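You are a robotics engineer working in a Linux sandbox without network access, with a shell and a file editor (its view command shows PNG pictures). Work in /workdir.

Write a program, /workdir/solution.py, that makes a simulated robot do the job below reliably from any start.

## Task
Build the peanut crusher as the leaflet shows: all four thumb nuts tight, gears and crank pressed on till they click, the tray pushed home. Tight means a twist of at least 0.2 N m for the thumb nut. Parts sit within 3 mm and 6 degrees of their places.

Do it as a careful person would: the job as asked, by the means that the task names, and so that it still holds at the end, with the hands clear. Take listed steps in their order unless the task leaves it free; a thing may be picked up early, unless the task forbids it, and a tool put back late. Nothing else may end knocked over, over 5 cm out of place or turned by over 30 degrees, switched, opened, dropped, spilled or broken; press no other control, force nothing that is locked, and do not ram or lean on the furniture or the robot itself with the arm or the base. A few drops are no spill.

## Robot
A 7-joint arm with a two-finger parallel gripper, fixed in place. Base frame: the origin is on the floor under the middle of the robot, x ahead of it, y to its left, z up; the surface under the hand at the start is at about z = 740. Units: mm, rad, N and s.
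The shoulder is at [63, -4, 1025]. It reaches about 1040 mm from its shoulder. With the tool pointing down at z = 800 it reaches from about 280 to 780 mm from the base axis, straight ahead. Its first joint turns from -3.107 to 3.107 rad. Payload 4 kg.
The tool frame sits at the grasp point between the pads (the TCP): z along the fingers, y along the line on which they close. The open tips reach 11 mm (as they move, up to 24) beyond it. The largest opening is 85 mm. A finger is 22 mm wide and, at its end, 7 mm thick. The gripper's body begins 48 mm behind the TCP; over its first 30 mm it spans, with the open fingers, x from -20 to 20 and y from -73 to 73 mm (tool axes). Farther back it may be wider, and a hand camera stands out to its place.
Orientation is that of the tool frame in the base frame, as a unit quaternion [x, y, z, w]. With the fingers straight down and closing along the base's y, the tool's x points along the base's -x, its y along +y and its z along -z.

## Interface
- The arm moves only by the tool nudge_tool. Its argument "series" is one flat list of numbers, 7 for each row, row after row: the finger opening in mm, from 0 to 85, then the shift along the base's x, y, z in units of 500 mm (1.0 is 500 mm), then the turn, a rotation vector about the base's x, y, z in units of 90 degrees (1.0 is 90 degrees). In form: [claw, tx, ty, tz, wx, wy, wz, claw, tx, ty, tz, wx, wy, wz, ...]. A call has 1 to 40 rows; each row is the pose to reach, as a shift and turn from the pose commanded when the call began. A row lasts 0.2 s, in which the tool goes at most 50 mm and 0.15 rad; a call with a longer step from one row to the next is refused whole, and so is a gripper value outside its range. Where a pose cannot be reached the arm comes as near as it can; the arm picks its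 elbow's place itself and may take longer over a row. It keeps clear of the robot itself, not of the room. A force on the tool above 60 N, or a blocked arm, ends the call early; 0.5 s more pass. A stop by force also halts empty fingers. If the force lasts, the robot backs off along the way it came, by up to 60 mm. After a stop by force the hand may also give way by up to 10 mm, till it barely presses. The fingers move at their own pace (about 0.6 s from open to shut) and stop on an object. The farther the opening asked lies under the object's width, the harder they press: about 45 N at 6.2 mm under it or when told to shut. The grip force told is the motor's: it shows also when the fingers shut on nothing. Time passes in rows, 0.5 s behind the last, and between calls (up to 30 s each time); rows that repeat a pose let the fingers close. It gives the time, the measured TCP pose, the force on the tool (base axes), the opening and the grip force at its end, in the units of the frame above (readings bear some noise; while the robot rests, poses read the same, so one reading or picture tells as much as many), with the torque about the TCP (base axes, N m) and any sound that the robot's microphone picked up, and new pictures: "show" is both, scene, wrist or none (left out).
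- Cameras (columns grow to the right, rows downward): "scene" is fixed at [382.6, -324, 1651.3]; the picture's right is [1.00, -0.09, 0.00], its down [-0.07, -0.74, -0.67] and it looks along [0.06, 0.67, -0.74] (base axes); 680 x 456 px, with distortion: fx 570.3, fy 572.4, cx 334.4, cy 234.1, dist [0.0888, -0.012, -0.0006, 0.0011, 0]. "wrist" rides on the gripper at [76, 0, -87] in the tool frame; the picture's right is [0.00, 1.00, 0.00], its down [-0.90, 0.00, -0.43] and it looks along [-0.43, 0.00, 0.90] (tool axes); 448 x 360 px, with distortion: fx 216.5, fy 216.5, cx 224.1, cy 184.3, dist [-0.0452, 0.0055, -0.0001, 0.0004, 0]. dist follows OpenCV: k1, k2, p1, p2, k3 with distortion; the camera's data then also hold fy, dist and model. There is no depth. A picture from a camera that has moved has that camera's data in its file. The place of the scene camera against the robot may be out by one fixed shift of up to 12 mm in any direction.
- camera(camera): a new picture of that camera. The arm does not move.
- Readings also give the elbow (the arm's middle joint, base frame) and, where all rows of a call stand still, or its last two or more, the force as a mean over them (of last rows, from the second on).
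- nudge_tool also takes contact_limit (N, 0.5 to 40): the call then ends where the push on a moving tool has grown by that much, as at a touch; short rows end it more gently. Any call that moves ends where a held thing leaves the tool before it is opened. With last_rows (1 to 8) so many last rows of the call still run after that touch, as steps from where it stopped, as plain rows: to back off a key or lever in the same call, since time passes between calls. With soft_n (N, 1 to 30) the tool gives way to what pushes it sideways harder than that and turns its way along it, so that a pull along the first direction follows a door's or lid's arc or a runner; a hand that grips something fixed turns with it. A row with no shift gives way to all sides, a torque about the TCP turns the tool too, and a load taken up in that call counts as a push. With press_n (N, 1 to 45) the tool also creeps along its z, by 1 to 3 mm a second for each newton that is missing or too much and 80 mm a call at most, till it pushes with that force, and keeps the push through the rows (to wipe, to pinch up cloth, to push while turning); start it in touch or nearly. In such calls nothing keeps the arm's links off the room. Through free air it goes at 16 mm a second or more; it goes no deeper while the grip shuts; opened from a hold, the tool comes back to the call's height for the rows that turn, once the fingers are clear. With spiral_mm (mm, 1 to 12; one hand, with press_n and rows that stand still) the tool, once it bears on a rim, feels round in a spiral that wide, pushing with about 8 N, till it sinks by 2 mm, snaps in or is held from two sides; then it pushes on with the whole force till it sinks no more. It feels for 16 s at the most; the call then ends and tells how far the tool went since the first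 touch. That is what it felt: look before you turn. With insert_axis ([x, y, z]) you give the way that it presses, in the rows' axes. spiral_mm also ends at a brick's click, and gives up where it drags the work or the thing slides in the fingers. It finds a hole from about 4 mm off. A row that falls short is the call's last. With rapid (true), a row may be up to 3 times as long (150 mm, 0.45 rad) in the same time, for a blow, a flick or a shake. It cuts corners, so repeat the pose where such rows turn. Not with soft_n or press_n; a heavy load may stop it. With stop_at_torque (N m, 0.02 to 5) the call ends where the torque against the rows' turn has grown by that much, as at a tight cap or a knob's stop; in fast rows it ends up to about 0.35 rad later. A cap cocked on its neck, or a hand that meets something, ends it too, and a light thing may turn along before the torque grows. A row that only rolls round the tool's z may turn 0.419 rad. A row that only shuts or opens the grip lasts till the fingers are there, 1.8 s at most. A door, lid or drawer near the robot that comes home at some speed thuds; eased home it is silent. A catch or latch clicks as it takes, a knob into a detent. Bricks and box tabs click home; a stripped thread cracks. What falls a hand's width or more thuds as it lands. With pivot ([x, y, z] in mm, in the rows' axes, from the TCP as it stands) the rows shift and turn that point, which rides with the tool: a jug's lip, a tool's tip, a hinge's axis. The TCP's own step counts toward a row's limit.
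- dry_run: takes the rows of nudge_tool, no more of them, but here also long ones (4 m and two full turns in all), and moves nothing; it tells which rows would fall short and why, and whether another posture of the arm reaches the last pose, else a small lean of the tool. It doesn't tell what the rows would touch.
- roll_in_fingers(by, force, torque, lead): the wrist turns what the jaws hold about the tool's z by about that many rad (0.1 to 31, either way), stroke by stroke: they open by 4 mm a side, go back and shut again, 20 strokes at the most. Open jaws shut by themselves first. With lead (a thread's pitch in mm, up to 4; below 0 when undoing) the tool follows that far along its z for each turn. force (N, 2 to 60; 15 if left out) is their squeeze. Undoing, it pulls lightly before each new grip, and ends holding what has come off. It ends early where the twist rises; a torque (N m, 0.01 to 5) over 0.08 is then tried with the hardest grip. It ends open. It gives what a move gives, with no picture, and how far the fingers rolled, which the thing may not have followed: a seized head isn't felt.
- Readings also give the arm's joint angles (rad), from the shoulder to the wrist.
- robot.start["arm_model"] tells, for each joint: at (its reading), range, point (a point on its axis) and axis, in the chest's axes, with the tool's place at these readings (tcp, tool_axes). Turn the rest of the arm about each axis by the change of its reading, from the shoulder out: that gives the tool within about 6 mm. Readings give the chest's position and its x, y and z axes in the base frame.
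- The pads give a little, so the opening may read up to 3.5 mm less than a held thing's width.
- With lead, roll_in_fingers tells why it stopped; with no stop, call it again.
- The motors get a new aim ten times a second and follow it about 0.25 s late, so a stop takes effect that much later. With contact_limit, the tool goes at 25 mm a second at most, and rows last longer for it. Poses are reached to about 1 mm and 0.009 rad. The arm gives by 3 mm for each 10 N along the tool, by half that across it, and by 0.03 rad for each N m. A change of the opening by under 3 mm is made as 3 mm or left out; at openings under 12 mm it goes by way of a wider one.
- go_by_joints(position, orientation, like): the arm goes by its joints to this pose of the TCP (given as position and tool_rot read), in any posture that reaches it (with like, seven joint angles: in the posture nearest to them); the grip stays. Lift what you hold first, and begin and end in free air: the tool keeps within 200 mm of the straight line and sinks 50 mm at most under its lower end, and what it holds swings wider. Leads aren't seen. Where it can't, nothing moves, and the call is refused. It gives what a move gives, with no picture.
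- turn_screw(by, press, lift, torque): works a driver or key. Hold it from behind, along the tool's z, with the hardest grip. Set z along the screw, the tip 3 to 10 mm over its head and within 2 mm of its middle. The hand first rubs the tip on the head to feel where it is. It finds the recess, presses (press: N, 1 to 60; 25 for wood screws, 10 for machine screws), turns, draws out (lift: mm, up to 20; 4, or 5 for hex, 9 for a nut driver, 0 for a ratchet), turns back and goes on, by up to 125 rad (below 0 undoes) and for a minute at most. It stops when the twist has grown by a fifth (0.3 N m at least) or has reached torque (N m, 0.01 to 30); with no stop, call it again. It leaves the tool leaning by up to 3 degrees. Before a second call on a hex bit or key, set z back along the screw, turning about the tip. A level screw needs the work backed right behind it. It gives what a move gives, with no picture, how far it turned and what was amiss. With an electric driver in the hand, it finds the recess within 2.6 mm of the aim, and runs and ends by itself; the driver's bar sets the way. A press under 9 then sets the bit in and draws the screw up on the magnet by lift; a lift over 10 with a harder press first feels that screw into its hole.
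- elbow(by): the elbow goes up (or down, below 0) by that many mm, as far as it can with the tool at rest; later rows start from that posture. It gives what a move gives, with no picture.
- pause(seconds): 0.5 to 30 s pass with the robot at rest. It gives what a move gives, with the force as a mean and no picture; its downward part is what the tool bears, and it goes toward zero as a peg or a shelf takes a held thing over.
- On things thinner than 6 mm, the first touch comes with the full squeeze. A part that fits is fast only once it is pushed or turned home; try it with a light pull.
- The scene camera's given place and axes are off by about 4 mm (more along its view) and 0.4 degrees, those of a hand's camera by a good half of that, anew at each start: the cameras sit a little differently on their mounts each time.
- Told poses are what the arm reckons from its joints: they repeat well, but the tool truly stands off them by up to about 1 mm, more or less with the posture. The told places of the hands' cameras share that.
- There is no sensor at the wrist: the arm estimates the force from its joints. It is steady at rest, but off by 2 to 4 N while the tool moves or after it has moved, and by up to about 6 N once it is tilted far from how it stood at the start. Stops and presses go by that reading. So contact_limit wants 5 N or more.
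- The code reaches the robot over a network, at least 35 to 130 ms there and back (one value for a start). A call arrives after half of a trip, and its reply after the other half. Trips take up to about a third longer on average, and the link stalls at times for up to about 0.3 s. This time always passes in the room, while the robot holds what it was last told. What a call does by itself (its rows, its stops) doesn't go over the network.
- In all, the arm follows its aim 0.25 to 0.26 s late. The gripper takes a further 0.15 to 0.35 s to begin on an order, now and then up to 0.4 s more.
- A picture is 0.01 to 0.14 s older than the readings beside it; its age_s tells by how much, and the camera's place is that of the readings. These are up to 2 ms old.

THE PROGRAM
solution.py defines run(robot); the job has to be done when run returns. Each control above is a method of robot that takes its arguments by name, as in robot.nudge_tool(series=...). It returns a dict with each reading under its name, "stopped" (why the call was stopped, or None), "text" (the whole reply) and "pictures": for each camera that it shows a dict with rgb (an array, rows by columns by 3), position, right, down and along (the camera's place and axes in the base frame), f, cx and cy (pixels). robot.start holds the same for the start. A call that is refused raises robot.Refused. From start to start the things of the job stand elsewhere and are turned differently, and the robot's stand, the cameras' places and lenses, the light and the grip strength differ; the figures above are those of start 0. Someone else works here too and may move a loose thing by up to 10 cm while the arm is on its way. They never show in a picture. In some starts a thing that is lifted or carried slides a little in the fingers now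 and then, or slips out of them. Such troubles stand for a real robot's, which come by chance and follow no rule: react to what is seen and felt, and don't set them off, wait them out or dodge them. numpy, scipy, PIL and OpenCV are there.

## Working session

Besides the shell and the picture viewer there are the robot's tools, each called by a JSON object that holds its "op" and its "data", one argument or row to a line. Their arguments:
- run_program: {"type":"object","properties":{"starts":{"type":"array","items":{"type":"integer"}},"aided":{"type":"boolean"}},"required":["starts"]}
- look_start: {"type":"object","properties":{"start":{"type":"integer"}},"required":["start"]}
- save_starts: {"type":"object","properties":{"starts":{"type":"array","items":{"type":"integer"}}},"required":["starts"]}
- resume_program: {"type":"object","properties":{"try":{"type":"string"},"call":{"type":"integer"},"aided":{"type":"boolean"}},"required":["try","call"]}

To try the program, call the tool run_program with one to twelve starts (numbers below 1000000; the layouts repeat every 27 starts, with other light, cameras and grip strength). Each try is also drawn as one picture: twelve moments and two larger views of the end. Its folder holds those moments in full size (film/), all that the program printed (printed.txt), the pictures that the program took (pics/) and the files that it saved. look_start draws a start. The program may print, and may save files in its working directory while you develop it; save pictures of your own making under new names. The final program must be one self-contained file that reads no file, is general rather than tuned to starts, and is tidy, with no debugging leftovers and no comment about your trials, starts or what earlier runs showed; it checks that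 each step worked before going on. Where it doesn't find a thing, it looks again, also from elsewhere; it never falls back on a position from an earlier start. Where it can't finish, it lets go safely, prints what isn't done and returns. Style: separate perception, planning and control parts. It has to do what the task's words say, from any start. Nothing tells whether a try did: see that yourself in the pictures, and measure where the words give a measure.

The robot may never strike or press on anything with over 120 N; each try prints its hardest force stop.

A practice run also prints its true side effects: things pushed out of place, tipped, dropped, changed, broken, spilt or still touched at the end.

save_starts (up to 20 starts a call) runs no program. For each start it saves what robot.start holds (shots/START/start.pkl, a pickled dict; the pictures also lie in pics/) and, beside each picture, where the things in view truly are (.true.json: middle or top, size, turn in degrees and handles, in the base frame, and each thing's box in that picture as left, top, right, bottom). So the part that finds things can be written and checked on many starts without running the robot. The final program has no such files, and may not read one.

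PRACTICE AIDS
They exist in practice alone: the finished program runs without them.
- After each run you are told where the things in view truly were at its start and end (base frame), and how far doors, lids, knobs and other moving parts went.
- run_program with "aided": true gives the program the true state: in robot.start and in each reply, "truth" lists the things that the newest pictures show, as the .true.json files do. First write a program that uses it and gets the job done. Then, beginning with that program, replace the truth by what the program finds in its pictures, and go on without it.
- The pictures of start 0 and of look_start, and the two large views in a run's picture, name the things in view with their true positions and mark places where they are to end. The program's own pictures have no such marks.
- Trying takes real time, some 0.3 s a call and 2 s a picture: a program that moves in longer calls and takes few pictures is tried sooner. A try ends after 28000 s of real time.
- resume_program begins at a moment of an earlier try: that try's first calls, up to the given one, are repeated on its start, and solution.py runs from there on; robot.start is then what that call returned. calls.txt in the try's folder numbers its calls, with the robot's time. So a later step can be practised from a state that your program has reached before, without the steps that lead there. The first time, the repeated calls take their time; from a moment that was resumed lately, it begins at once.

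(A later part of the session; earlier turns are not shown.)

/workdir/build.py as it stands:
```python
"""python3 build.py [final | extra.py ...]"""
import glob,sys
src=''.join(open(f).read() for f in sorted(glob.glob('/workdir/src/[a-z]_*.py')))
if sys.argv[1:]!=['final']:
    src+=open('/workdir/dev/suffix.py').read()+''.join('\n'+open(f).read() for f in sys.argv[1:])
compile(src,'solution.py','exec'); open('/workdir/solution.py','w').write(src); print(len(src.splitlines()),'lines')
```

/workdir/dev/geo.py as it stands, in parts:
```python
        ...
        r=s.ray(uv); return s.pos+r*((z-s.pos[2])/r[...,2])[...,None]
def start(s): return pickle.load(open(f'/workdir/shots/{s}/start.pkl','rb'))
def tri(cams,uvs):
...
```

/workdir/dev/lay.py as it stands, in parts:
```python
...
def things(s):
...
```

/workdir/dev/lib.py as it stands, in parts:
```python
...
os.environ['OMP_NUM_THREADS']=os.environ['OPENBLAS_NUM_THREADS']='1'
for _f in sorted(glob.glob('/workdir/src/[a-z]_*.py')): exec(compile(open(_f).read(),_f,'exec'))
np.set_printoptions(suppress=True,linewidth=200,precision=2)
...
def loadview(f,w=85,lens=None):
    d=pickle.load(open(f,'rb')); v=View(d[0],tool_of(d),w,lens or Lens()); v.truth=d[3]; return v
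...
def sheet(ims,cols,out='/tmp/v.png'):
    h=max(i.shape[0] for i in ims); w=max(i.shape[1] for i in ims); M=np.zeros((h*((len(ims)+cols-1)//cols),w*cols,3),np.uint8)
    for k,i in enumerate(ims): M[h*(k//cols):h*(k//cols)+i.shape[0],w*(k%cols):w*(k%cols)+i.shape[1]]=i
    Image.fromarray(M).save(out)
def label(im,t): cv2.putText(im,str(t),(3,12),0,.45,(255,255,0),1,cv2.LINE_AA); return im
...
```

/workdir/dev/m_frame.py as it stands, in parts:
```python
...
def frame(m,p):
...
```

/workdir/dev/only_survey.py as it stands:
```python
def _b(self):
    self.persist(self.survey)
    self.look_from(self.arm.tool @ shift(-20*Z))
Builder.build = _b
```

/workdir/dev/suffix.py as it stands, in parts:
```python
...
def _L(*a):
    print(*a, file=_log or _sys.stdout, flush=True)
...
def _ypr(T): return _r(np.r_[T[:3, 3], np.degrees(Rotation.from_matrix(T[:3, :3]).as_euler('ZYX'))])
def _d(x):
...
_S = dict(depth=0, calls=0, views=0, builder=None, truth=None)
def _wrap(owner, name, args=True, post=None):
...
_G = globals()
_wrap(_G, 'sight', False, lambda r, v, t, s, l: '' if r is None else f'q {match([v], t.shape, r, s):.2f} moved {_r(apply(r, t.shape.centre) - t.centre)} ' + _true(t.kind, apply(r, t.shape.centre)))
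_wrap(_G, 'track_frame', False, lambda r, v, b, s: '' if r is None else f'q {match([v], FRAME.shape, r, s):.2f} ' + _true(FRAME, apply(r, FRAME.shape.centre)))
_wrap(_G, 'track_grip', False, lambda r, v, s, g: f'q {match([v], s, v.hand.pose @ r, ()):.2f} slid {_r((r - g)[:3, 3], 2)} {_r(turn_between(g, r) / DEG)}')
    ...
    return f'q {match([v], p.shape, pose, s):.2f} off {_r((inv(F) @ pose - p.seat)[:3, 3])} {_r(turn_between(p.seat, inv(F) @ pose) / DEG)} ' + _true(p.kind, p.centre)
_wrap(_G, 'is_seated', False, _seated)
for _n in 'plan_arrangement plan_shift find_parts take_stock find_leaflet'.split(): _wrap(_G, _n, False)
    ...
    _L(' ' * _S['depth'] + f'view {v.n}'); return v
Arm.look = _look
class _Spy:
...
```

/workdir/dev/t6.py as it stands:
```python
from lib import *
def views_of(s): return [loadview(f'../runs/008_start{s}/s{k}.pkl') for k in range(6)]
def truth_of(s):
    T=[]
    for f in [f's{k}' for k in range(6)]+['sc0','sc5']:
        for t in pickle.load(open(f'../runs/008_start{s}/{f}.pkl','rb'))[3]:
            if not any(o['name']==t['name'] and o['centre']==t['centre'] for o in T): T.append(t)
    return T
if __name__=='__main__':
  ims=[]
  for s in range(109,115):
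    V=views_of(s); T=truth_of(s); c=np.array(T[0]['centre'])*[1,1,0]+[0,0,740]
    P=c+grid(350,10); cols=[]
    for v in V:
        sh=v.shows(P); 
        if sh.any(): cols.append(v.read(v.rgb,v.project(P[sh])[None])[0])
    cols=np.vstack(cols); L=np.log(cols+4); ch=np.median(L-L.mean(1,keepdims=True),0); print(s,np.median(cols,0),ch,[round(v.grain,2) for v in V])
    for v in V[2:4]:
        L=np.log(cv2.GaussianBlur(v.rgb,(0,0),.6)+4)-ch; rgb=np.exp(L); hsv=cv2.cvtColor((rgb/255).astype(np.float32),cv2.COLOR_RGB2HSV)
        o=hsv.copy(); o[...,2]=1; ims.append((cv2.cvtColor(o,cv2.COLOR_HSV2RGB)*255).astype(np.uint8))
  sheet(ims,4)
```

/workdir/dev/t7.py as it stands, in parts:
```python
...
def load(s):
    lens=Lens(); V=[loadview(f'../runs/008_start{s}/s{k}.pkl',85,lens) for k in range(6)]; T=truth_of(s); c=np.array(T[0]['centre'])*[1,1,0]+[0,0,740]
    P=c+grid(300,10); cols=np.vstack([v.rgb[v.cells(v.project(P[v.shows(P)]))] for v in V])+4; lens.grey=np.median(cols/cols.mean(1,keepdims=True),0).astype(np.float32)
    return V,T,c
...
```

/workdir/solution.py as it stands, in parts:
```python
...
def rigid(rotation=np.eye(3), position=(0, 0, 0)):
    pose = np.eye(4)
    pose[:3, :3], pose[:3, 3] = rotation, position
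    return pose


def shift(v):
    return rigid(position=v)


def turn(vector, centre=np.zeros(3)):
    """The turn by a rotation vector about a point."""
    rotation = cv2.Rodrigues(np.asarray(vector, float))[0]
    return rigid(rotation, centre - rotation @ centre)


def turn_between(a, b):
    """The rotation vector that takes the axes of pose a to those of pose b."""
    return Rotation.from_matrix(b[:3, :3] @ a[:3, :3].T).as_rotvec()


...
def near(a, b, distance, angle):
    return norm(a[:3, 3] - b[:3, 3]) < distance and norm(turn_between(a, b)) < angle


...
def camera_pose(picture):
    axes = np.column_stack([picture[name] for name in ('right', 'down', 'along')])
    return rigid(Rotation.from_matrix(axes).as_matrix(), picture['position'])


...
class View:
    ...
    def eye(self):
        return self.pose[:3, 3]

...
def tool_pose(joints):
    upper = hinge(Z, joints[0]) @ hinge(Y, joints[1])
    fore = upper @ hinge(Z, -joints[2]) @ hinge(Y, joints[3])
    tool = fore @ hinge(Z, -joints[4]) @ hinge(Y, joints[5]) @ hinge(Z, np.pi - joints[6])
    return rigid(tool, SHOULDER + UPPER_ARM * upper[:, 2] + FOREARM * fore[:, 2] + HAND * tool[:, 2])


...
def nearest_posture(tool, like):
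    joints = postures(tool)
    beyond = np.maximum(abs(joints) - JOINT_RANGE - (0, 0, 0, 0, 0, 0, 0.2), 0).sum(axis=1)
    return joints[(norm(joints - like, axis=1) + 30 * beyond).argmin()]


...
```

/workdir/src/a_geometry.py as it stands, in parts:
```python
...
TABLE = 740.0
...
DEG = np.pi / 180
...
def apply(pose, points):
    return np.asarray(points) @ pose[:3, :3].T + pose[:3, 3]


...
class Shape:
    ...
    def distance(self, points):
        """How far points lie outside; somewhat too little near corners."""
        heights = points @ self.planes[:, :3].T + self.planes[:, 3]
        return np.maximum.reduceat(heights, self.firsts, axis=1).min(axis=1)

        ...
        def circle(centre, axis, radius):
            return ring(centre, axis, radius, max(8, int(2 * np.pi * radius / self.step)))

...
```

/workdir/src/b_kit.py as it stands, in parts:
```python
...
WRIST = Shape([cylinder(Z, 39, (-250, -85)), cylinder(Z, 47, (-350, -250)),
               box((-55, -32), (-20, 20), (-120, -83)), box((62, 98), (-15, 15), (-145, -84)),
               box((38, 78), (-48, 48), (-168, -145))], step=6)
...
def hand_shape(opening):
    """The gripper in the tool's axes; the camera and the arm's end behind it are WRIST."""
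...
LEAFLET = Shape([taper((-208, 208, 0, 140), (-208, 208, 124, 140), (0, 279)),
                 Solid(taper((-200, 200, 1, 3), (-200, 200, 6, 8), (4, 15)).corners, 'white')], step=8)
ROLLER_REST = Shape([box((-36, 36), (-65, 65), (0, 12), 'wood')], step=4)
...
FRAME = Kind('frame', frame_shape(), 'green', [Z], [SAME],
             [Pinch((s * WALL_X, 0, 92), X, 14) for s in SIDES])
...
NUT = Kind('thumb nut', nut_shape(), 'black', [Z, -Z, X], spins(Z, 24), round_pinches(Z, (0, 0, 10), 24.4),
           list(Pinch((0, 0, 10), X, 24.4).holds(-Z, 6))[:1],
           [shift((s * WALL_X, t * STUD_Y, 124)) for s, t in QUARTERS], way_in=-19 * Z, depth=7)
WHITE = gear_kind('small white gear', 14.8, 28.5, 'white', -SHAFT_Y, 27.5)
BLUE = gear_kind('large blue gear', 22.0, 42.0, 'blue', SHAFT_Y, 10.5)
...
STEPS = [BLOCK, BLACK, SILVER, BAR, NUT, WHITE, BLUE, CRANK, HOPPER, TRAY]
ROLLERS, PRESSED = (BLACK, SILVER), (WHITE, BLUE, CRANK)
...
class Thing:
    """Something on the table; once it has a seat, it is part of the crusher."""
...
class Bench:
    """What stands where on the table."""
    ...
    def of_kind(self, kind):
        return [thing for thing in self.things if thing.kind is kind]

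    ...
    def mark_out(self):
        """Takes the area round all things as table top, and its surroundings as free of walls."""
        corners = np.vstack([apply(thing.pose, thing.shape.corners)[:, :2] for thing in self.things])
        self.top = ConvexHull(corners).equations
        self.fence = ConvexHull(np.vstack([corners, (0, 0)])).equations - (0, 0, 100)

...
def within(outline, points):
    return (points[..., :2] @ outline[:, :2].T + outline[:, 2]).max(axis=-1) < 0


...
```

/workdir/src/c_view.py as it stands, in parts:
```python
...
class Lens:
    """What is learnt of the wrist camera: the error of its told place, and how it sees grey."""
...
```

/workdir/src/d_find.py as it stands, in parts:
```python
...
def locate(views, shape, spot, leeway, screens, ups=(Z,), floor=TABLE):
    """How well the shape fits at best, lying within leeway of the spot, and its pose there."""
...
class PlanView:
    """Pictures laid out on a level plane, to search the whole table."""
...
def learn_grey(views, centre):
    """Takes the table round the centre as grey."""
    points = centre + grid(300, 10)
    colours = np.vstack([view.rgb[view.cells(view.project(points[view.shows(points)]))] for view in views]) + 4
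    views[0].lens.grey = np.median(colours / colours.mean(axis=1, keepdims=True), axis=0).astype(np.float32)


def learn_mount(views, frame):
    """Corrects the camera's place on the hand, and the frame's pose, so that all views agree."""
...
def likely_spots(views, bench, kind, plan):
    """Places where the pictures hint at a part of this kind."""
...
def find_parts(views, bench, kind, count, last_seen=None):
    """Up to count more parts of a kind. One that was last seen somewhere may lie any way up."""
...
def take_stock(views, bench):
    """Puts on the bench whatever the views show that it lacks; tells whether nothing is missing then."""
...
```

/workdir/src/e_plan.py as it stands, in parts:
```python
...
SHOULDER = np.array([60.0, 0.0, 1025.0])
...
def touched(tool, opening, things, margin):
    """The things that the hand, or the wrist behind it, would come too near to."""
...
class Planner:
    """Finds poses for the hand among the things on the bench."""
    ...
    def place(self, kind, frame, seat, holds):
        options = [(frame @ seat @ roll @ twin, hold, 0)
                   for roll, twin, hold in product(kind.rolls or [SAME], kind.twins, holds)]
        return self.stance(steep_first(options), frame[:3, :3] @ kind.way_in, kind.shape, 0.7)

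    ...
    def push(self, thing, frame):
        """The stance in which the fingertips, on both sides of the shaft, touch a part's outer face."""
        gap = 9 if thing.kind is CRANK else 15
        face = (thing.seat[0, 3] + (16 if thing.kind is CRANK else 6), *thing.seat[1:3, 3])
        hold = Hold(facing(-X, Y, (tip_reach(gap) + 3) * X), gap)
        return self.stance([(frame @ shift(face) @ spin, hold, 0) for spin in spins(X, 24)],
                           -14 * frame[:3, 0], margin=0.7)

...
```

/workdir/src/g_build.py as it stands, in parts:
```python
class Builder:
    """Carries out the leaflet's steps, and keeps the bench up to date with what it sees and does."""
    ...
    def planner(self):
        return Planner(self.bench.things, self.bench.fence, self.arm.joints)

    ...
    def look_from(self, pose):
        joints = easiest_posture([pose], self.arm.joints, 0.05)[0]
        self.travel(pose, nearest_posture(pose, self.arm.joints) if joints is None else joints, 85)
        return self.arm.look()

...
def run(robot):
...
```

{"op": "run_program", "data": {
  "starts": [115,116,117],
  "aided": true
}}

```text
start 115: the program ran to its end; ended at 0 s after 0 calls; force stops 0; side effects: none; picture: runs/023_start115/film.png
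truly, at the start (base frame, mm): crusher frame middle [665.0, 187.0, 805.0], turned -49.0 degrees; bearing block middle [529.0, 98.0, 752.0], turned 57.0 degrees; bearing block middle [503.0, 56.0, 752.0], turned 102.0 degrees; bearing block middle [410.0, 401.0, 752.0], turned 107.0 degrees; bearing block middle [469.0, 135.0, 752.0], turned 178.0 degrees; long silver roller middle [466.0, 266.0, 765.0], turned -139.0 degrees; short black roller middle [515.0, 320.0, 765.0], turned -139.0 degrees; clamp bar middle [581.0, 407.0, 751.0], turned 177.0 degrees; clamp bar middle [502.0, 558.0, 751.0], turned 67.0 degrees; hopper middle [897.0, -88.0, 780.0], turned -146.0 degrees; catch tray middle [862.0, 106.0, 760.0], turned -48.0 degrees; thumb nut middle [420.0, 174.0, 747.0], turned -146.0 degrees; thumb nut middle [650.0, 357.0, 747.0], turned -155.0 degrees; thumb nut middle [235.0, 399.0, 747.0], turned -152.0 degrees; thumb nut middle [312.0, 462.0, 747.0], turned 41.0 degrees; small white gear middle [736.0, -41.0, 746.0], turned -53.0 degrees
truly, at the end (base frame, mm): crusher frame middle [665.0, 187.0, 805.0], turned -49.0 degrees; bearing block middle [529.0, 98.0, 752.0], turned 57.0 degrees; bearing block middle [503.0, 56.0, 752.0], turned 102.0 degrees; bearing block middle [410.0, 401.0, 752.0], turned 107.0 degrees; bearing block middle [469.0, 135.0, 752.0], turned 178.0 degrees; long silver roller middle [466.0, 266.0, 765.0], turned -139.0 degrees; short black roller middle [515.0, 320.0, 765.0], turned -139.0 degrees; clamp bar middle [581.0, 407.0, 751.0], turned 177.0 degrees; clamp bar middle [502.0, 558.0, 751.0], turned 67.0 degrees; hopper middle [897.0, -88.0, 780.0], turned -146.0 degrees; catch tray middle [862.0, 106.0, 760.0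], turned -48.0 degrees; thumb nut middle [420.0, 174.0, 747.0], turned -146.0 degrees; thumb nut middle [650.0, 357.0, 747.0], turned -155.0 degrees; thumb nut middle [235.0, 399.0, 747.0], turned -152.0 degrees; thumb nut middle [312.0, 462.0, 747.0], turned 41.0 degrees; small white gear middle [736.0, -41.0, 746.0], turned -53.0 degrees
ints, arm.opening, load,
                          ~~~~~^^^^^^^^^^^^^^^^^^^^^^^^^^^^^^^^^^^^^^^^^^^^^^^^^^^^^^^^^^^^^^^^^^^
                                18 if by_rows else 40)
                                ^^^^^^^^^^^^^^^^^^^^^^
  File "solution.py", line 1173, in route
    poses = [start] + [tool_pose(step) for step in steps[1:-1]] + [goal]
                       ~~~~~~~~~^^^^^^
  File "solution.py", line 962, in tool_pose
    upper = hinge(Z, joints[0]) @ hinge(Y, joints[1])
                                           ~~~~~~^^^
IndexError: index 1 is out of bounds for axis 0 with size 1

start 116: the program ran to its end; ended at 0 s after 0 calls; force stops 0; side effects: none; picture: runs/023_start116/film.png
truly, at the start (base frame, mm): crusher frame middle [575.0, 250.0, 805.0], turned -45.0 degrees; bearing block middle [402.0, 162.0, 752.0], turned -62.0 degrees; bearing block middle [461.0, 199.0, 752.0], turned 27.0 degrees; bearing block middle [464.0, 126.0, 752.0], turned 118.0 degrees; bearing block middle [486.0, 536.0, 752.0], turned 57.0 degrees; long silver roller middle [336.0, 305.0, 765.0], turned -142.0 degrees; short black roller middle [388.0, 356.0, 765.0], turned -142.0 degrees; clamp bar middle [211.0, 535.0, 751.0], turned -7.0 degrees; clamp bar middle [598.0, 397.0, 751.0], turned -119.0 degrees; hopper middle [951.0, 120.0, 780.0], turned -107.0 degrees; catch tray middle [722.0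, 132.0, 760.0], turned 9.0 degrees; thumb nut middle [277.0, 260.0, 747.0], turned 157.0 degrees; thumb nut middle [336.0, 603.0, 747.0], turned -29.0 degrees; thumb nut middle [430.0, 467.0, 747.0], turned 59.0 degrees; thumb nut middle [259.0, 434.0, 747.0], turned -61.0 degrees; small white gear middle [573.0, 41.0, 746.0], turned 138.0 degrees
truly, at the end (base frame, mm): crusher frame middle [575.0, 250.0, 805.0], turned -45.0 degrees; bearing block middle [402.0, 162.0, 752.0], turned -62.0 degrees; bearing block middle [461.0, 199.0, 752.0], turned 27.0 degrees; bearing block middle [464.0, 126.0, 752.0], turned 118.0 degrees; bearing block middle [486.0, 536.0, 752.0], turned 57.0 degrees; long silver roller middle [336.0, 305.0, 765.0], turned -142.0 degrees; short black roller middle [388.0, 356.0, 765.0], turned -142.0 degrees; clamp bar middle [211.0, 535.0, 751.0], turned -7.0 degrees; clamp bar middle [598.0, 397.0, 751.0], turned -119.0 degrees; hopper middle [951.0, 120.0, 780.0], turned -107.0 degrees; catch tray middle [722.0, 132.0, 760.0], turned 9.0 degrees; thumb nut middle [277.0, 260.0, 747.0], turned 157.0 degrees; thumb nut middle [336.0, 603.0, 747.0], turned -29.0 degrees; thumb nut middle [430.0, 467.0, 747.0], turned 59.0 degrees; thumb nut middle [259.0, 434.0, 747.0], turned -61.0 degrees; small white gear middle [573.0, 41.0, 746.0], turned 138.0 degrees
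ints, arm.opening, load,
                          ~~~~~^^^^^^^^^^^^^^^^^^^^^^^^^^^^^^^^^^^^^^^^^^^^^^^^^^^^^^^^^^^^^^^^^^^
                                18 if by_rows else 40)
                                ^^^^^^^^^^^^^^^^^^^^^^
  File "solution.py", line 1173, in route
    poses = [start] + [tool_pose(step) for step in steps[1:-1]] + [goal]
                       ~~~~~~~~~^^^^^^
  File "solution.py", line 962, in tool_pose
    upper = hinge(Z, joints[0]) @ hinge(Y, joints[1])
                                           ~~~~~~^^^
IndexError: index 1 is out of bounds for axis 0 with size 1

start 117: the program ran to its end; ended at 0 s after 0 calls; force stops 0; side effects: none; picture: runs/023_start117/film.png
truly, at the start (base frame, mm): crusher frame middle [528.0, 240.0, 805.0], turned 95.0 degrees; bearing block middle [375.0, 430.0, 752.0], turned -154.0 degrees; bearing block middle [615.0, 440.0, 752.0], turned 177.0 degrees; bearing block middle [338.0, 226.0, 752.0], turned -85.0 degrees; bearing block middle [339.0, 538.0, 752.0], turned -24.0 degrees; long silver roller middle [463.0, 430.0, 765.0], turned 180.0 degrees; short black roller middle [535.0, 438.0, 765.0], turned 180.0 degrees; clamp bar middle [548.0, 658.0, 751.0], turned 68.0 degrees; clamp bar middle [399.0, 197.0, 751.0], turned 173.0 degrees; hopper middle [485.0, -127.0, 780.0], turned 18.0 degrees; catch tray middle [497.0, 34.0, 760.0], turned 108.0 degrees; thumb nut middle [685.0, 498.0, 747.0], turned 167.0 degrees; thumb nut middle [665.0, 295.0, 747.0], turned -50.0 degrees; thumb nut middle [477.0, 565.0, 747.0], turned -34.0 degrees; thumb nut middle [391.0, 605.0, 747.0], turned 159.0 degrees; small white gear middle [631.0, 70.0, 746.0], turned 61.0 degrees
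truly, at the end (base frame, mm): crusher frame middle [528.0, 240.0, 805.0], turned 95.0 degrees; bearing block middle [375.0, 430.0, 752.0], turned -154.0 degrees; bearing block middle [615.0, 440.0, 752.0], turned 177.0 degrees; bearing block middle [338.0, 226.0, 752.0], turned -85.0 degrees; bearing block middle [339.0, 538.0, 752.0], turned -24.0 degrees; long silver roller middle [463.0, 430.0, 765.0], turned 180.0 degrees; short black roller middle [535.0, 438.0, 765.0], turned 180.0 degrees; clamp bar middle [548.0, 658.0, 751.0], turned 68.0 degrees; clamp bar middle [399.0, 197.0, 751.0], turned 173.0 degrees; hopper middle [485.0, -127.0, 780.0], turned 18.0 degrees; catch tray middle [497.0, 34.0, 760.0], turned 108.0 degrees; thumb nut middle [685.0, 498.0, 747.0], turned 167.0 degrees; thumb nut middle [665.0, 295.0, 747.0], turned -50.0 degrees; thumb nut middle [477.0, 565.0, 747.0], turned -34.0 degrees; thumb nut middle [391.0, 605.0, 747.0], turned 159.0 degrees; small white gear middle [631.0, 70.0, 746.0], turned 61.0 degrees
ints, arm.opening, load,
                          ~~~~~^^^^^^^^^^^^^^^^^^^^^^^^^^^^^^^^^^^^^^^^^^^^^^^^^^^^^^^^^^^^^^^^^^^
                                18 if by_rows else 40)
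                                ^^^^^^^^^^^^^^^^^^^^^^
  File "solution.py", line 1173, in route
    poses = [start] + [tool_pose(step) for step in steps[1:-1]] + [goal]
                       ~~~~~~~~~^^^^^^
  File "solution.py", line 962, in tool_pose
    upper = hinge(Z, joints[0]) @ hinge(Y, joints[1])
                                           ~~~~~~^^^
IndexError: index 1 is out of bounds for axis 0 with size 1
```

```bash
cd /workdir && python3 - <<'EOF'
def sub(f,a,b,n=1):
    s=open(f).read(); assert a in s,(f,a); open(f,'w').write(s.replace(a,b,n))
sub('src/g_build.py','if joints is None else joints, 85)','if joints is None else joints[0], 85)')
EOF
cat > dev/mockbot.py <<'EOF'
# kinematic stand-in for the robot (exec'd after the program)
LIM=np.array([3.107,2.24,3.107,2.57,3.107,2.09,3.107])
def ik(q,T):
    q=q.copy()
    for _ in range(12):
        P=tool_pose(q); e=np.r_[(T-P)[:3,3]/300,turn_between(P,T)]
        if norm(e)<2e-4: break
        J=np.column_stack([np.r_[(Q-P)[:3,3]/300,turn_between(P,Q)]/1e-4 for Q in (tool_pose(q+1e-4*d) for d in np.eye(7))])
        free=np.ones(7,bool)
        for _ in range(3):
            Jf=J*free; d=Jf.T@np.linalg.solve(Jf@Jf.T+1e-4*np.eye(6),e); bad=(abs(q+d)>LIM)&free
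            if not bad.any(): break
            free&=~bad
        q=np.clip(q+d*min(1,.3/abs(d).max()),-LIM,LIM)
    return q
class Mock:
    class Refused(Exception): pass
    def __init__(s,start): s.start=start; s.q=np.array(start['joint angles']); s.w=85; s.t=0; s.pic=start['pictures']['wrist']; s.watch=lambda T,why:None; s.hold=lambda:None; s.mount=inv(rigid(Rotation.from_quat(start['tool_rot']).as_matrix(),start['position']))@camera_pose(s.pic)
    def reply(s,**k):
        T=tool_pose(s.q); return dict(dict(position=T[:3,3].round(1).tolist(),tool_rot=Rotation.from_matrix(T[:3,:3]).as_quat().tolist(),gripper_width=round(s.w,1),force=[],time=s.t,text='',stopped=None),**{'joint angles':s.q.tolist()},**k)
    def camera(s,camera):
        C=tool_pose(s.q)@s.mount; return dict(pictures={camera:dict(s.pic,right=C[:3,0],down=C[:3,1],along=C[:3,2],position=C[:3,3])})
    def nudge_tool(s,series,contact_limit=None,rapid=False,**k):
        R=np.reshape(series,(-1,7)); assert len(R)<=40; T0=prev=tool_pose(s.q); s.t+=.5+.2*len(R); x={}; poses=[]
        for r in R:
            T=rigid((turn(r[4:]*np.pi/2)@T0)[:3,:3],T0[:3,3]+r[1:4]*500)
            if not near(prev,T,150 if rapid else 50,.15): raise s.Refused('step')
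            prev=T; poses.append(T)
        if R[0,0]<s.w-.5: s.w=max(R[0,0],s.hold() or 0)
        else: s.w=R[0,0]
        for T in poses:
            s.q=ik(s.q,T); s.watch(tool_pose(s.q),'touch' if contact_limit or 'rapid' in k else 'rows')
            if not near(tool_pose(s.q),T,3,.03): x['text']='out of reach'; break
        return s.reply(**x,**({'heard':'snap'} if len(R)==3 and norm(R[0,1:4])*500>20 and norm(R[2,1:4])<1e-6 else {}))
    def go_by_joints(s,position,orientation,like):
        T=rigid(Rotation.from_quat(orientation).as_matrix(),position); q=ik(nearest_posture(T,np.array(like)),T)
        if not near(tool_pose(q),T,2,.02): raise s.Refused('reach')
        P=[tool_pose(j) for j in np.linspace(s.q,q,int(abs(q-s.q).max()/.06)+2)]
        if min(p[2,3] for p in P)<min(P[0][2,3],P[-1][2,3])-50: raise s.Refused('sinks')
        for p in P: s.watch(p,'joints')
        s.t+=1+abs(q-s.q).max(); s.q=q; return s.reply()
    def roll_in_fingers(s,**k):
        s.q=ik(s.q,shift(-4.5*Z)@tool_pose(s.q)); s.t+=170; s.w=36; return s.reply(stopped='the twist rose to the torque')
EOF
cat > dev/m0.py <<'EOF'
import os,pickle; os.environ['OMP_NUM_THREADS']=os.environ['OPENBLAS_NUM_THREADS']='1'
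os.makedirs('/tmp/mock',exist_ok=True); os.chdir('/tmp/mock')
exec(open('/workdir/solution.py').read()); exec(open('/workdir/dev/mockbot.py').read())
m=Mock(pickle.load(open('/workdir/shots/1/start.pkl','rb')))
pics=[pickle.load(open(f'/workdir/runs/008_start109/{n}.pkl','rb'))[0] for n in 's0 s1 s2 s3 s4 s5 c0 c1 c2 c3 c3 c3'.split()]
m.camera=lambda camera:dict(pictures={camera:pics.pop(0)})
run(m); print(open('log.txt').read())
EOF
python3 build.py dev/only_survey.py && python3 dev/m0.py | cut -c1-260
```

```text
1966 lines
tring>", line 1840, in persist
  File "<string>", line 1902, in g
  File "<string>", line 1564, in survey
  File "<string>", line 1548, in look_more
  File "<string>", line 1541, in look_again
  File "<string>", line 1535, in look_round
  File "<string>", line 1519, in look_from
  File "<string>", line 1928, in _look
  File "<string>", line 1406, in look
  File "<string>", line 1938, in call
  File "/workdir/dev/m0.py", line 6, in <lambda>
    m.camera=lambda camera:dict(pictures={camera:pics.pop(0)})
                                                 ~~~~~~~~^^^
IndexError: pop from empty list

> survey
 #1 t2 JOINTS err[-0.0, -0.0, -0.0] dq0.00  p[221.1, 447.1, 1041.3] F[] w85 q[0.9, 0.4, -0.0, 1.5, -0.5, 1.3, 2.2]
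 view 0
 #3 t3 JOINTS err[0.0, 0.0, -0.0] dq0.00  p[351.4, 375.5, 1041.3] F[] w85 q[0.6, 0.4, 0.0, 1.5, -0.5, 1.3, 2.2]
 view 1
 #5 t4 JOINTS err[0.0, -0.0, -0.0] dq0.00  p[453.2, 267.0, 1041.3] F[] w85 q[0.3, 0.4, 0.0, 1.5, -0.5, 1.3, 2.2]
 view 2
 #7 t5 JOINTS err[-0.0, 0.0, -0.0] dq0.00  p[516.4, 132.5, 1041.3] F[] w85 q[-0.0, 0.4, 0.0, 1.5, -0.5, 1.3, 2.2]
 view 3
 #9 t7 JOINTS err[-0.0, 0.0, -0.0] dq0.00  p[535.0, -15.0, 1041.3] F[] w85 q[-0.3, 0.4, 0.0, 1.5, -0.5, 1.3, 2.2]
 view 4
 #11 t8 JOINTS err[0.0, -0.0, -0.0] dq0.00  p[512.5, -145.4, 1041.3] F[] w85 q[-0.6, 0.4, 0.0, 1.5, -0.5, 1.3, 2.2]
 view 5
 < find_parts [frame@[608.0, 362.3, 740.0, -144.6, 0.0, -0.0]] (1.6s) 
 < find_leaflet [fixed@[701.7, 554.9, 740.3, -46.4, -0.2, -0.0]] (1.3s) 
 #13 t10 JOINTS err[0.0, 0.0, -0.0] dq0.00  p[626.0, 299.2, 933.9] F[] w85 q[0.5, 0.9, 0.0, 0.8, -0.1, 1.4, 2.3]
 #14 t11 JOINTS err[-0.0, -0.0, 0.0] dq0.01  p[607.9, 362.2, 922.1] F[] w85 q[0.6, 1.0, 0.0, 0.7, 0.0, 1.5, 2.3]
 view 6
 #16 t14 JOINTS err[-0.0, -0.0, 0.0] dq0.01  p[607.9, 362.2, 922.1] F[] w85 q[0.6, 1.0, 0.0, 0.7, 0.0, 1.5, 0.8]
 view 7
 #18 t16 JOINTS err[-0.0, -0.0, 0.0] dq0.01  p[607.9, 362.2, 922.1] F[] w85 q[0.6, 1.0, 0.0, 0.7, 0.0, 1.5, -0.8]
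 view 8
 #20 t19 JOINTS err[-0.0, -0.0, 0.0] dq0.01  p[607.9, 362.2, 922.1] F[] w85 q[0.6, 1.0, 0.0, 0.7, 0.0, 1.5, -2.3]
 view 9
 < learn_mount None (0.3s) [2.6, 0.5, -1.0, -0.1, -0.0, -0.2] frame@[610.3, 361.7, 740.0, -144.8, 0.0, 0.1] q 0.71
  < find_leaflet [fixed@[703.4, 556.8, 740.1, -46.5, -0.2, -0.0]] (1.1s) 
  < find_parts [catch tray@[699.6, 196.1, 740.1, 125.6, -0.0, -0.0]] (0.9s) 
  < find_parts [short black roller@[437.6, 490.4, 764.8, -44.8, 0.0, 0.0]] (2.3s) 
  < find_parts [long silver roller@[384.5, 434.5, 765.0, 135.2, 0.0, -0.0]] (1.2s) 
  < find_parts [hopper@[970.7, 291.6, 740.0, -1.3, -0.1, 0.0]] (3.3s) 
  < find_parts [clamp bar@[273.1, 471.2, 741.0, 119.5, -0.0, 0.0], clamp bar@[396.9, 607.9, 740.5, 113.0, -0.0, 0.1]] (1.5s) 
  < find_parts [large blue gear@[665.9, 1.0, 746.3, 0.2, 0.0, 0.0]] (0.3s) 
  < find_parts [crank@[531.7, 209.8, 750.1, 127.3, 0.0, -0.0]] (3.4s) 
  < find_parts [small white gear@[585.3, 147.0, 746.4, 0.0, -0.0, -0.0]] (0.4s) 
  < find_parts [bearing block@[260.9, 545.9, 740.6, 121.5, -0.0, 0.0], bearing block@[449.7, 291.3, 740.7, 15.6, -0.0, 0.0], bearing block@[332.2, 376.4, 739.8, 27.8, 0.0, -0.0], bearing block@[145.0, 535.4, 740.3, 8.7, -0.0, 0.0]] (1.5s) 
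  < find_parts [thumb nut@[206.9, 639.4, 740.2, 0.0, 0.0, -0.0], thumb nut@[498.6, 539.1, 740.5, 0.0, 0.0, 0.0]] (0.7s) 
 < take_stock False (16.7s) 
 #22 t24 JOINTS err[-0.0, -0.0, -0.0] dq0.00  p[335.7, 516.0, 1041.3] F[] w85 q[0.8, 0.6, -0.0, 1.1, -0.5, 1.4, 2.0]
 view 10
 #24 t25 JOINTS err[-0.0, 0.0, -0.0] dq0.00  p[481.7, 405.6, 1041.3] F[] w85 q[0.5, 0.6, 0.0, 1.1, -0.5, 1.4, 2.0]
 view 11
 #26 t27 JOINTS err[0.0, -0.0, -0.0] dq0.00  p[586.4, 255.4, 1041.3] F[] w85 q[0.2, 0.6, 0.0, 1.1, -0.5, 1.4, 2.0]
Traceback (most recent call last):
  File "<string>", line 1959, in run
  File "<string>", line 1868, in run
  File "<string>", line 1964, in _b
  File "<string>", line 1840, in persist
  File "<string>", line 1902, in g
  File "<string>", line 1564, in survey
  File "<string>", line 1548, in look_more
  File "<string>", line 1541, in look_again
  File "<string>", line 1535, in look_round
  File "<string>", line 1519, in look_from
  File "<string>", line 1928, in _look
  File "<string>", line 1406, in look
  File "<string>", line 1938, in call
  File "/workdir/dev/m0.py", line 6, in <lambda>
    m.camera=lambda camera:dict(pictures={camera:pics.pop(0)})
                                                 ~~~~~~~~^^^
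IndexError: pop from empty list

END cpu 20.563377325
```

```bash
cd /workdir && wc -l src/* && cd dev && cat > t11.py <<'EOF'
from lib import *
from t6 import truth_of
for s in map(int,sys.argv[1:]):
    lens=Lens(); V=[loadview(f'../runs/008_start{s}/s{k}.pkl',85,lens) for k in range(6)]; T=truth_of(s)
    sc=camera_pose(pickle.load(open(f'../runs/008_start{s}/start.pkl','rb'))['pictures']['scene']); b=Bench(sc[:3,3]+sc[:3,2]*(TABLE-sc[2,3])/sc[2,2])
    learn_grey(V,b.centre); b.frame=find_parts(V,b,FRAME,1)[0]; b.things=[b.frame]
    learn_mount([loadview(f'../runs/008_start{s}/c{k}.pkl',(85,50,25,85)[k],lens) for k in range(4)],b.frame)
    print(s,take_stock(V,b),{k.name:len(b.of_kind(k)) for k in STEPS if len(b.of_kind(k))<len(k.seats)})
    b.things=[t for t in b.things if t.kind is not NUT]
    for sp in likely_spots(V,b,NUT,PlanView(V,b.centre,650,752,b.things)):
        q,p=locate(V,NUT.shape,sp,16,b.things); print(sp,round(q,2),round(min(norm(np.array(t['centre'][:2])-p[:2,3]) for t in T if t['name']==NUT.name),1))
    print([t['centre'] for t in T if t['name']==NUT.name])
EOF
python3 t11.py 109 110
```

```text
  231 src/a_geometry.py
  289 src/b_kit.py
  218 src/c_view.py
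  206 src/d_find.py
  428 src/e_plan.py
   84 src/f_arm.py
  417 src/g_build.py
 1873 total
109 True {}
[497.99 537.03 752.  ] 0.77 1.3
[205.99 637.03 752.  ] 0.77 1.7
[305.99 317.03 752.  ] 0.78 0.7
[533.99 601.03 752.  ] 0.68 2.2
[393.99 517.03 752.  ] 0.25 103.1
[509.99 397.03 752.  ] 0.21 144.6
[557.99 729.03 752.  ] 0.2 126.8
[625.99 209.03 752.  ] 0.35 342.9
[469.99 449.03 752.  ] 0.26 85.6
[333.99 477.03 752.  ] 0.27 162.1
[[305.0, 316.0, 747.0], [206.0, 638.0, 747.0], [535.0, 606.0, 747.0], [498.0, 538.0, 747.0]]
110 True {}
[352.18 503.07 752.  ] 0.8 1.3
[332.18 435.07 752.  ] 0.79 1.6
[508.18  99.07 752.  ] 0.7 0.7
[216.18 367.07 752.  ] 0.81 1.6
[780.18  31.07 752.  ] 0.35 283.0
[1012.18 -340.93  752.  ] 0.23 658.5
[848.18 127.07 752.  ] 0.22 337.4
[592.18 183.07 752.  ] 0.22 117.1
[1028.18 -120.93  752.  ] 0.22 559.7
[644.18 271.07 752.  ] 0.2 218.2
[[333.0, 436.0, 747.0], [512.0, 97.0, 747.0], [216.0, 365.0, 747.0], [356.0, 502.0, 747.0]]
```

```bash
cd /workdir/dev && mkdir -p ../benches && cat > t12.py <<'EOF'
from lib import *
for s in range(109,115):
    lens=Lens(); V=[loadview(f'../runs/008_start{s}/s{k}.pkl',85,lens) for k in range(6)]
    sc=camera_pose(pickle.load(open(f'../runs/008_start{s}/start.pkl','rb'))['pictures']['scene']); b=Bench(sc[:3,3]+sc[:3,2]*(TABLE-sc[2,3])/sc[2,2])
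    learn_grey(V,b.centre); b.frame=find_parts(V,b,FRAME,1)[0]; b.things=[b.frame]
    learn_mount([loadview(f'../runs/008_start{s}/c{k}.pkl',(85,50,25,85)[k],lens) for k in range(4)],b.frame)
    print(s,take_stock(V,b))
    pickle.dump(dict(centre=b.centre,things=[(t.kind.name if t.kind else 'leaflet' if t.shape is LEAFLET else 'rest', t.pose, t.seat) for t in b.things]),open(f'../benches/{s%27}.pkl','wb'))
EOF
python3 t12.py
cat > m1.py <<'EOF'
import os,pickle,sys; os.environ['OMP_NUM_THREADS']=os.environ['OPENBLAS_NUM_THREADS']='1'
s=int(sys.argv[1]); os.makedirs(f'/tmp/mock/{s}',exist_ok=True); os.chdir(f'/tmp/mock/{s}')
exec(''.join(open(f).read() for f in sorted(__import__('glob').glob('/workdir/src/[a-z]_*.py'))))
sight=lambda v,t,s,l:t.pose
track_frame=lambda v,b,s:b.frame.pose
track_grip=lambda v,s,g:g
is_seated=lambda v,p,s:True
def _survey(self):
    d=pickle.load(open(f'/workdir/benches/{s}.pkl','rb')); K={k.name:k for k in STEPS+[FRAME]}; b=self.bench
    b.things=[Thing(K[n].shape,p,K[n]) if n in K else Thing(LEAFLET if n=='leaflet' else ROLLER_REST,p) for n,p,_ in d['things']]; b.frame=b.things[0]; b.mark_out()
Builder.survey=_survey
exec(open('/workdir/dev/suffix.py').read().replace("_wrap(_G, 'sight'","0 and _wrap(_G, 'sight'").replace("_wrap(_G, 'track","0 and _wrap(_G, 'track").replace("_wrap(_G, 'is_s","0 and _wrap(_G, 'is_s").replace('Arm.look = _look','')); exec(open('/workdir/dev/mockbot.py').read())
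m=Mock(pickle.load(open(f'/workdir/shots/{s}/start.pkl','rb'))); cur={}; hits=[]
_c=Builder.close_on
def close_on(self,t,st): cur['w']=st.hold.width; cur['t']=t; return _c(self,t,st)
Builder.close_on=close_on
_rel=Builder.release
def release(self,*a): cur['w']=0; return _rel(self,*a)
Builder.release=release
_dr=Builder.drag
def drag(self,*a): cur['drag']=1; _dr(self,*a); cur['drag']=cur['w']=0
Builder.drag=drag
_pr=Builder.press
def press(self,p): cur['press']=p; _pr(self,p); cur['press']=None
Builder.press=press
m.hold=lambda:cur.get('w')
def watch(T,why):
    b=_S['builder']; things=[t for t in b.bench.things if not (t is cur.get('t') and cur.get('w')) and t is not cur.get('press') and not(cur.get('drag') and t.kind is FRAME)]
    H=touched(T,m.w,things,0) if why!='touch' else set()
    H={h for h in H if min(sh.distance(apply(inv(T),h.skin)).min() for sh in (hand_shape(round(m.w)),WRIST))<0}
    if b.held and why!='touch':
        P=apply(T,b.held.skin); H|={t for t in things if norm(t.centre-P[0])<400 and t.shape.distance(apply(inv(t.pose),P)).min()<-1}
        if P[:,2].min()<TABLE-1.5: _L('   TABLE HIT')
    for h in H: hits.append((why,h.kind.name if h.kind else 'fixed')); _L('   HIT',why,_d(h),_ypr(T))
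    if not within(b.bench.fence,apply(T,WRIST.corners)).all(): hits.append((why,'fence'))
m.watch=watch
run(m)
import collections; L=open('log.txt').read()
print(s,'t',round(m.t),'calls',_S['calls'],'cpu',round(_tm.process_time()),'aside',L.count('> set_aside'),'drag',L.count('> drag'),'refused',L.count('REFUSED'),'short',L.count('SHORT'),dict(collections.Counter(hits)))
EOF
time python3 m1.py 1; cut -c1-250 /tmp/mock/1/log.txt | head -70
```

```text
109 True
110 True
111 True
112 True
113 True
114 True
Stopped: there is no room to work on the frame. Not fitted: bearing block, short black roller, long silver roller, clamp bar, thumb nut, small white gear, large blue gear, crank, hopper, catch tray.
1 t 1 calls 1 cpu 37 aside 0 drag 0 refused 0 short 0 {}
> survey
> arrange
 < plan_arrangement None (36.9s) 
! arrange Impasse there is no room to work on the frame
> retire
 #1 t1 2r o85 d[0.0, 0.0, 0.0] err[1.4, -1.7, -0.2]  p[308.6, 340.8, 1023.5] F[] w85.0 q[0.9, 0.3, -0.0, 1.6, 0.0, 1.3, 2.2]
END cpu 37.244732349
real	0m37.330s
user	0m37.221s
sys	0m0.068s
```

```bash
cd /workdir/dev && cat >> lib.py <<'EOF'
def load_bench(d):
    if not isinstance(d,dict): d=pickle.load(open(f'/workdir/benches/{d}.pkl','rb'))
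    K={k.name:k for k in STEPS+[FRAME]}; b=Bench(d['centre'])
    b.things=[Thing(K[n].shape,p,K[n],s) if n in K else Thing(LEAFLET if n=='leaflet' else ROLLER_REST,p) for n,p,s in d['things']]
    if b.things: b.frame=b.things[0]
    if len(b.things)>2: b.mark_out()
    return b
def draw(b,extra=(),sc=.42):
    im=np.full((int(1250*sc),int(1150*sc),3),255,np.uint8); px=lambda P:(np.column_stack([P[:,0]+50,850-P[:,1]])*sc).astype(np.int32)
    G=np.array([(x,y,0) for x in range(-50,1100,10) for y in range(-400,850,10)],float)
    for o,c in((b.fence,235),(b.top,215)):
        for p in px(G[within(o,G)]): cv2.circle(im,tuple(map(int,p)),3,(c,c,c),-1)
    C={'green':(0,160,0),'yellow':(220,200,0),'red':(200,0,0),'brass':(170,140,0),'black':(0,0,0),'blue':(0,0,220),'orange':(250,130,0),'wood':(150,100,50),'white':(255,255,255),'':(120,120,120)}
    for t in b.things:
        for so in t.shape.solids: cv2.fillConvexPoly(im,cv2.convexHull(px(apply(t.pose,so.corners))),C[so.colour])
    for t in extra:
        for so in t.shape.solids: cv2.polylines(im,[cv2.convexHull(px(apply(t.pose,so.corners)))],True,(255,0,255))
    cv2.circle(im,tuple(map(int,px(SHOULDER[None])[0])),6,(0,0,0),-1)
    for r in(400,600,800): cv2.circle(im,tuple(map(int,px(SHOULDER[None])[0])),int(r*sc),(150,150,255),1)
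    return im
def why_not(planner,frame):
    crusher=[Thing(FRAME.shape,frame,FRAME)]+[Thing(k.shape,frame@s,k,s) for k in STEPS for s in k.seats]; out=[]
    for k,t in enumerate(crusher[1:],1):
        P=Planner(planner.things+crusher[:k],planner.fence,planner.joints,planner.slack)
        if not P.place(t.kind,frame,t.seat,t.kind.holds): out.append(t.kind.name.split()[-2 if t.kind in ROLLERS+(WHITE,BLUE) else -1])
        elif t.kind in PRESSED and not P.push(t,frame): out.append('push')
    return out
Q0=np.array([0,.6,0,1.4,0,1.1,0])
EOF
cat > t13.py <<'EOF'
from lib import *
for r in map(int,sys.argv[1:]):
    print(r,' '.join(f"{y}:{''.join(w[:2] for w in sorted(set(why_not(Planner([],None,Q0,.18),shift((60+r,0,740))@turn(Z*y*DEG))))) or 'OK'}" for y in range(-180,180,20)),flush=True)
EOF
(python3 t13.py 400 500 600 & python3 t13.py 450 550 650; wait) | sort; python3 -c "
from lib import *
sheet([label(draw(load_bench(s)),s) for s in range(1,7)],3)"
```

```text
400 -180:blpuwh -160:blpuwh -140:OK -120:sitr -100:sitr -80:blpusitrwh -60:blpusitrwh -40:blpuwh -20:blpuwh 0:blpuwh 20:blpuwh 40:blpuwh 60:blpusitrwh 80:blpusitrwh 100:sitr 120:sitr 140:OK 160:blpuwh
450 -180:blpuwh -160:blpuwh -140:OK -120:sitr -100:sitr -80:blpusitrwh -60:blpusitrwh -40:blpuwh -20:blpuwh 0:blpuwh 20:blpuwh 40:blputrwh 60:blpusitrwh 80:blpusitrwh 100:sitr 120:sitr 140:tr 160:blpuwh
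500 -180:blpuwh -160:blpuwh -140:OK -120:tr -100:sitr -80:blpusitrwh -60:blputrwh -40:blpuwh -20:blpuwh 0:blpuwh 20:blpuwh 40:blpusitrwh 60:blpusitrwh 80:blpusitrwh 100:sitr 120:sitr 140:sitr 160:blpuwh
550 -180:blpuwh -160:blpuwh -140:OK -120:OK -100:tr -80:blputrwh -60:blpuwh -40:blpuwh -20:blpuwh 0:blpuwh 20:blputrwh 40:blpusitrwh 60:blpusitrwh 80:blpusitrwh 100:pusitr 120:sitr 140:sitr 160:blputrwh
600 -180:blpuwh -160:puwh -140:OK -120:OK -100:blputr -80:blputrwh -60:blpuwh -40:blpuwh -20:blpuwh 0:blcrwh 20:blpusitrwh 40:blpusitrwh 60:blpusitrwh 80:blpusitrwh 100:pusitrwh 120:sitr 140:sitr 160:blpusitr
650 -180:bablblnuputrwh -160:banupu -140:banu -120:nu -100:blnupuwh -80:blnupuwh -60:blnupuwh -40:bablnupuwh -20:bablcrnuwh 0:bablblcrnutrwh 20:bablcrnusitrwh 40:bablnupusitrwh 60:blnupusitrwh 80:blnupusitrwh 100:blnupusitrwh 120:nusitr 140:banusitr 160:banusitr
```

View /tmp/v.png

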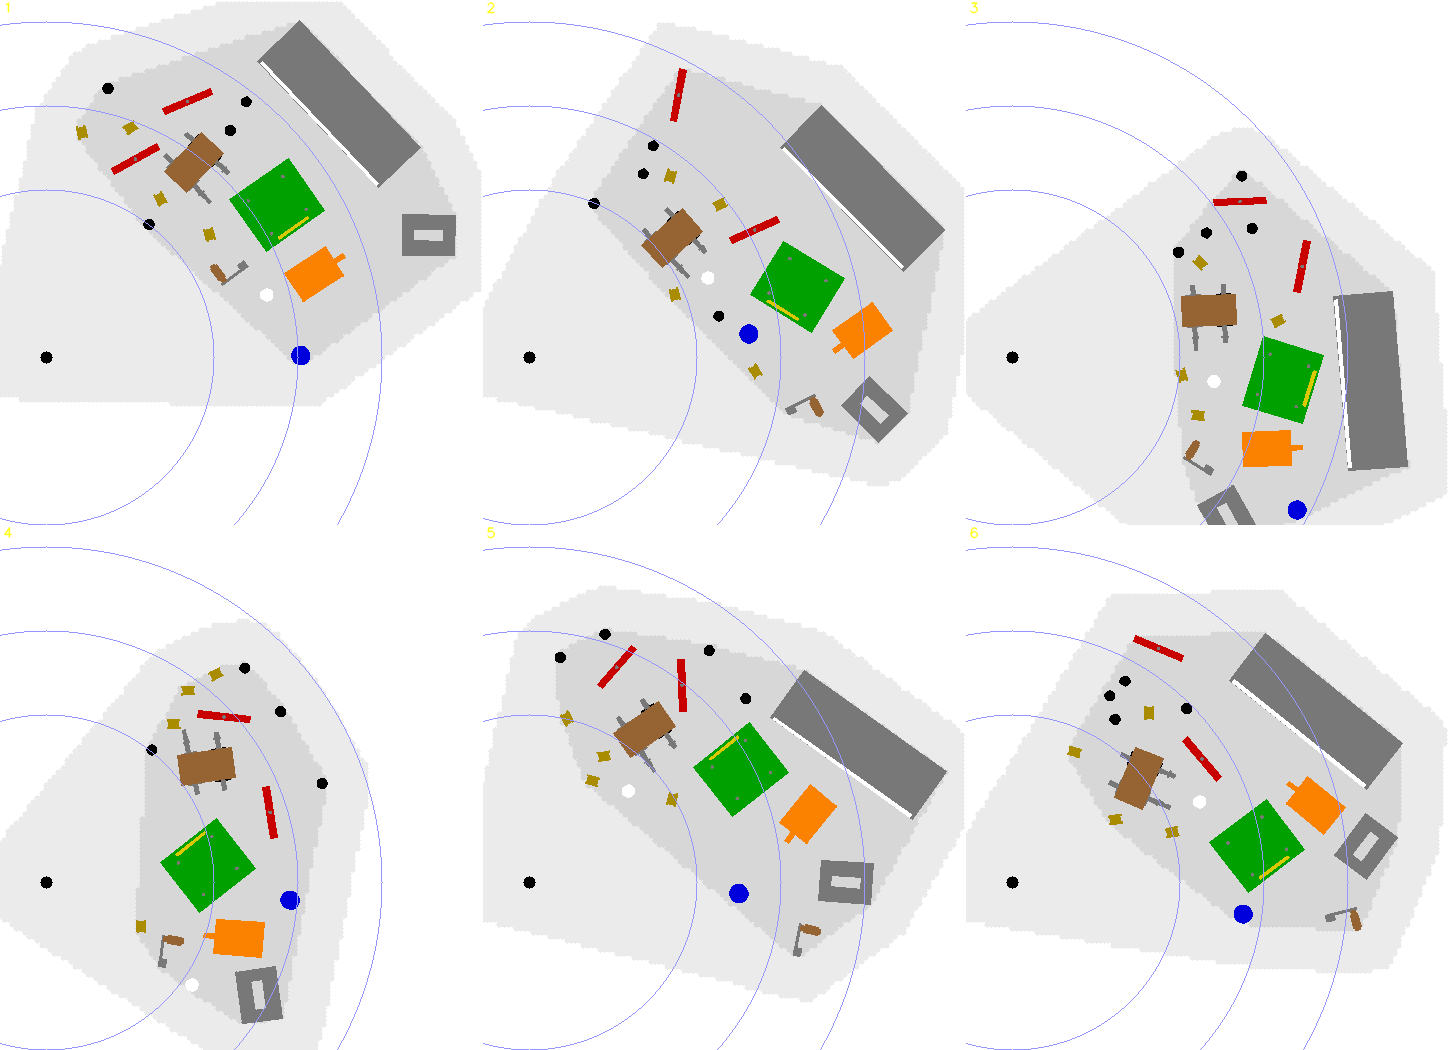

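```bash
cd /workdir/dev && python3 -c "
from lib import *
ims=[]
for s in (109,111,112,114):
  for f in ('s3','s4','s5'):
    v=loadview(f'../runs/008_start{s}/{f}.pkl'); ims.append(label((255*(v.rgb/255)**.7).astype(np.uint8),f'{s} {f}'))
sheet(ims,3)"
```

```text
(no output)
```

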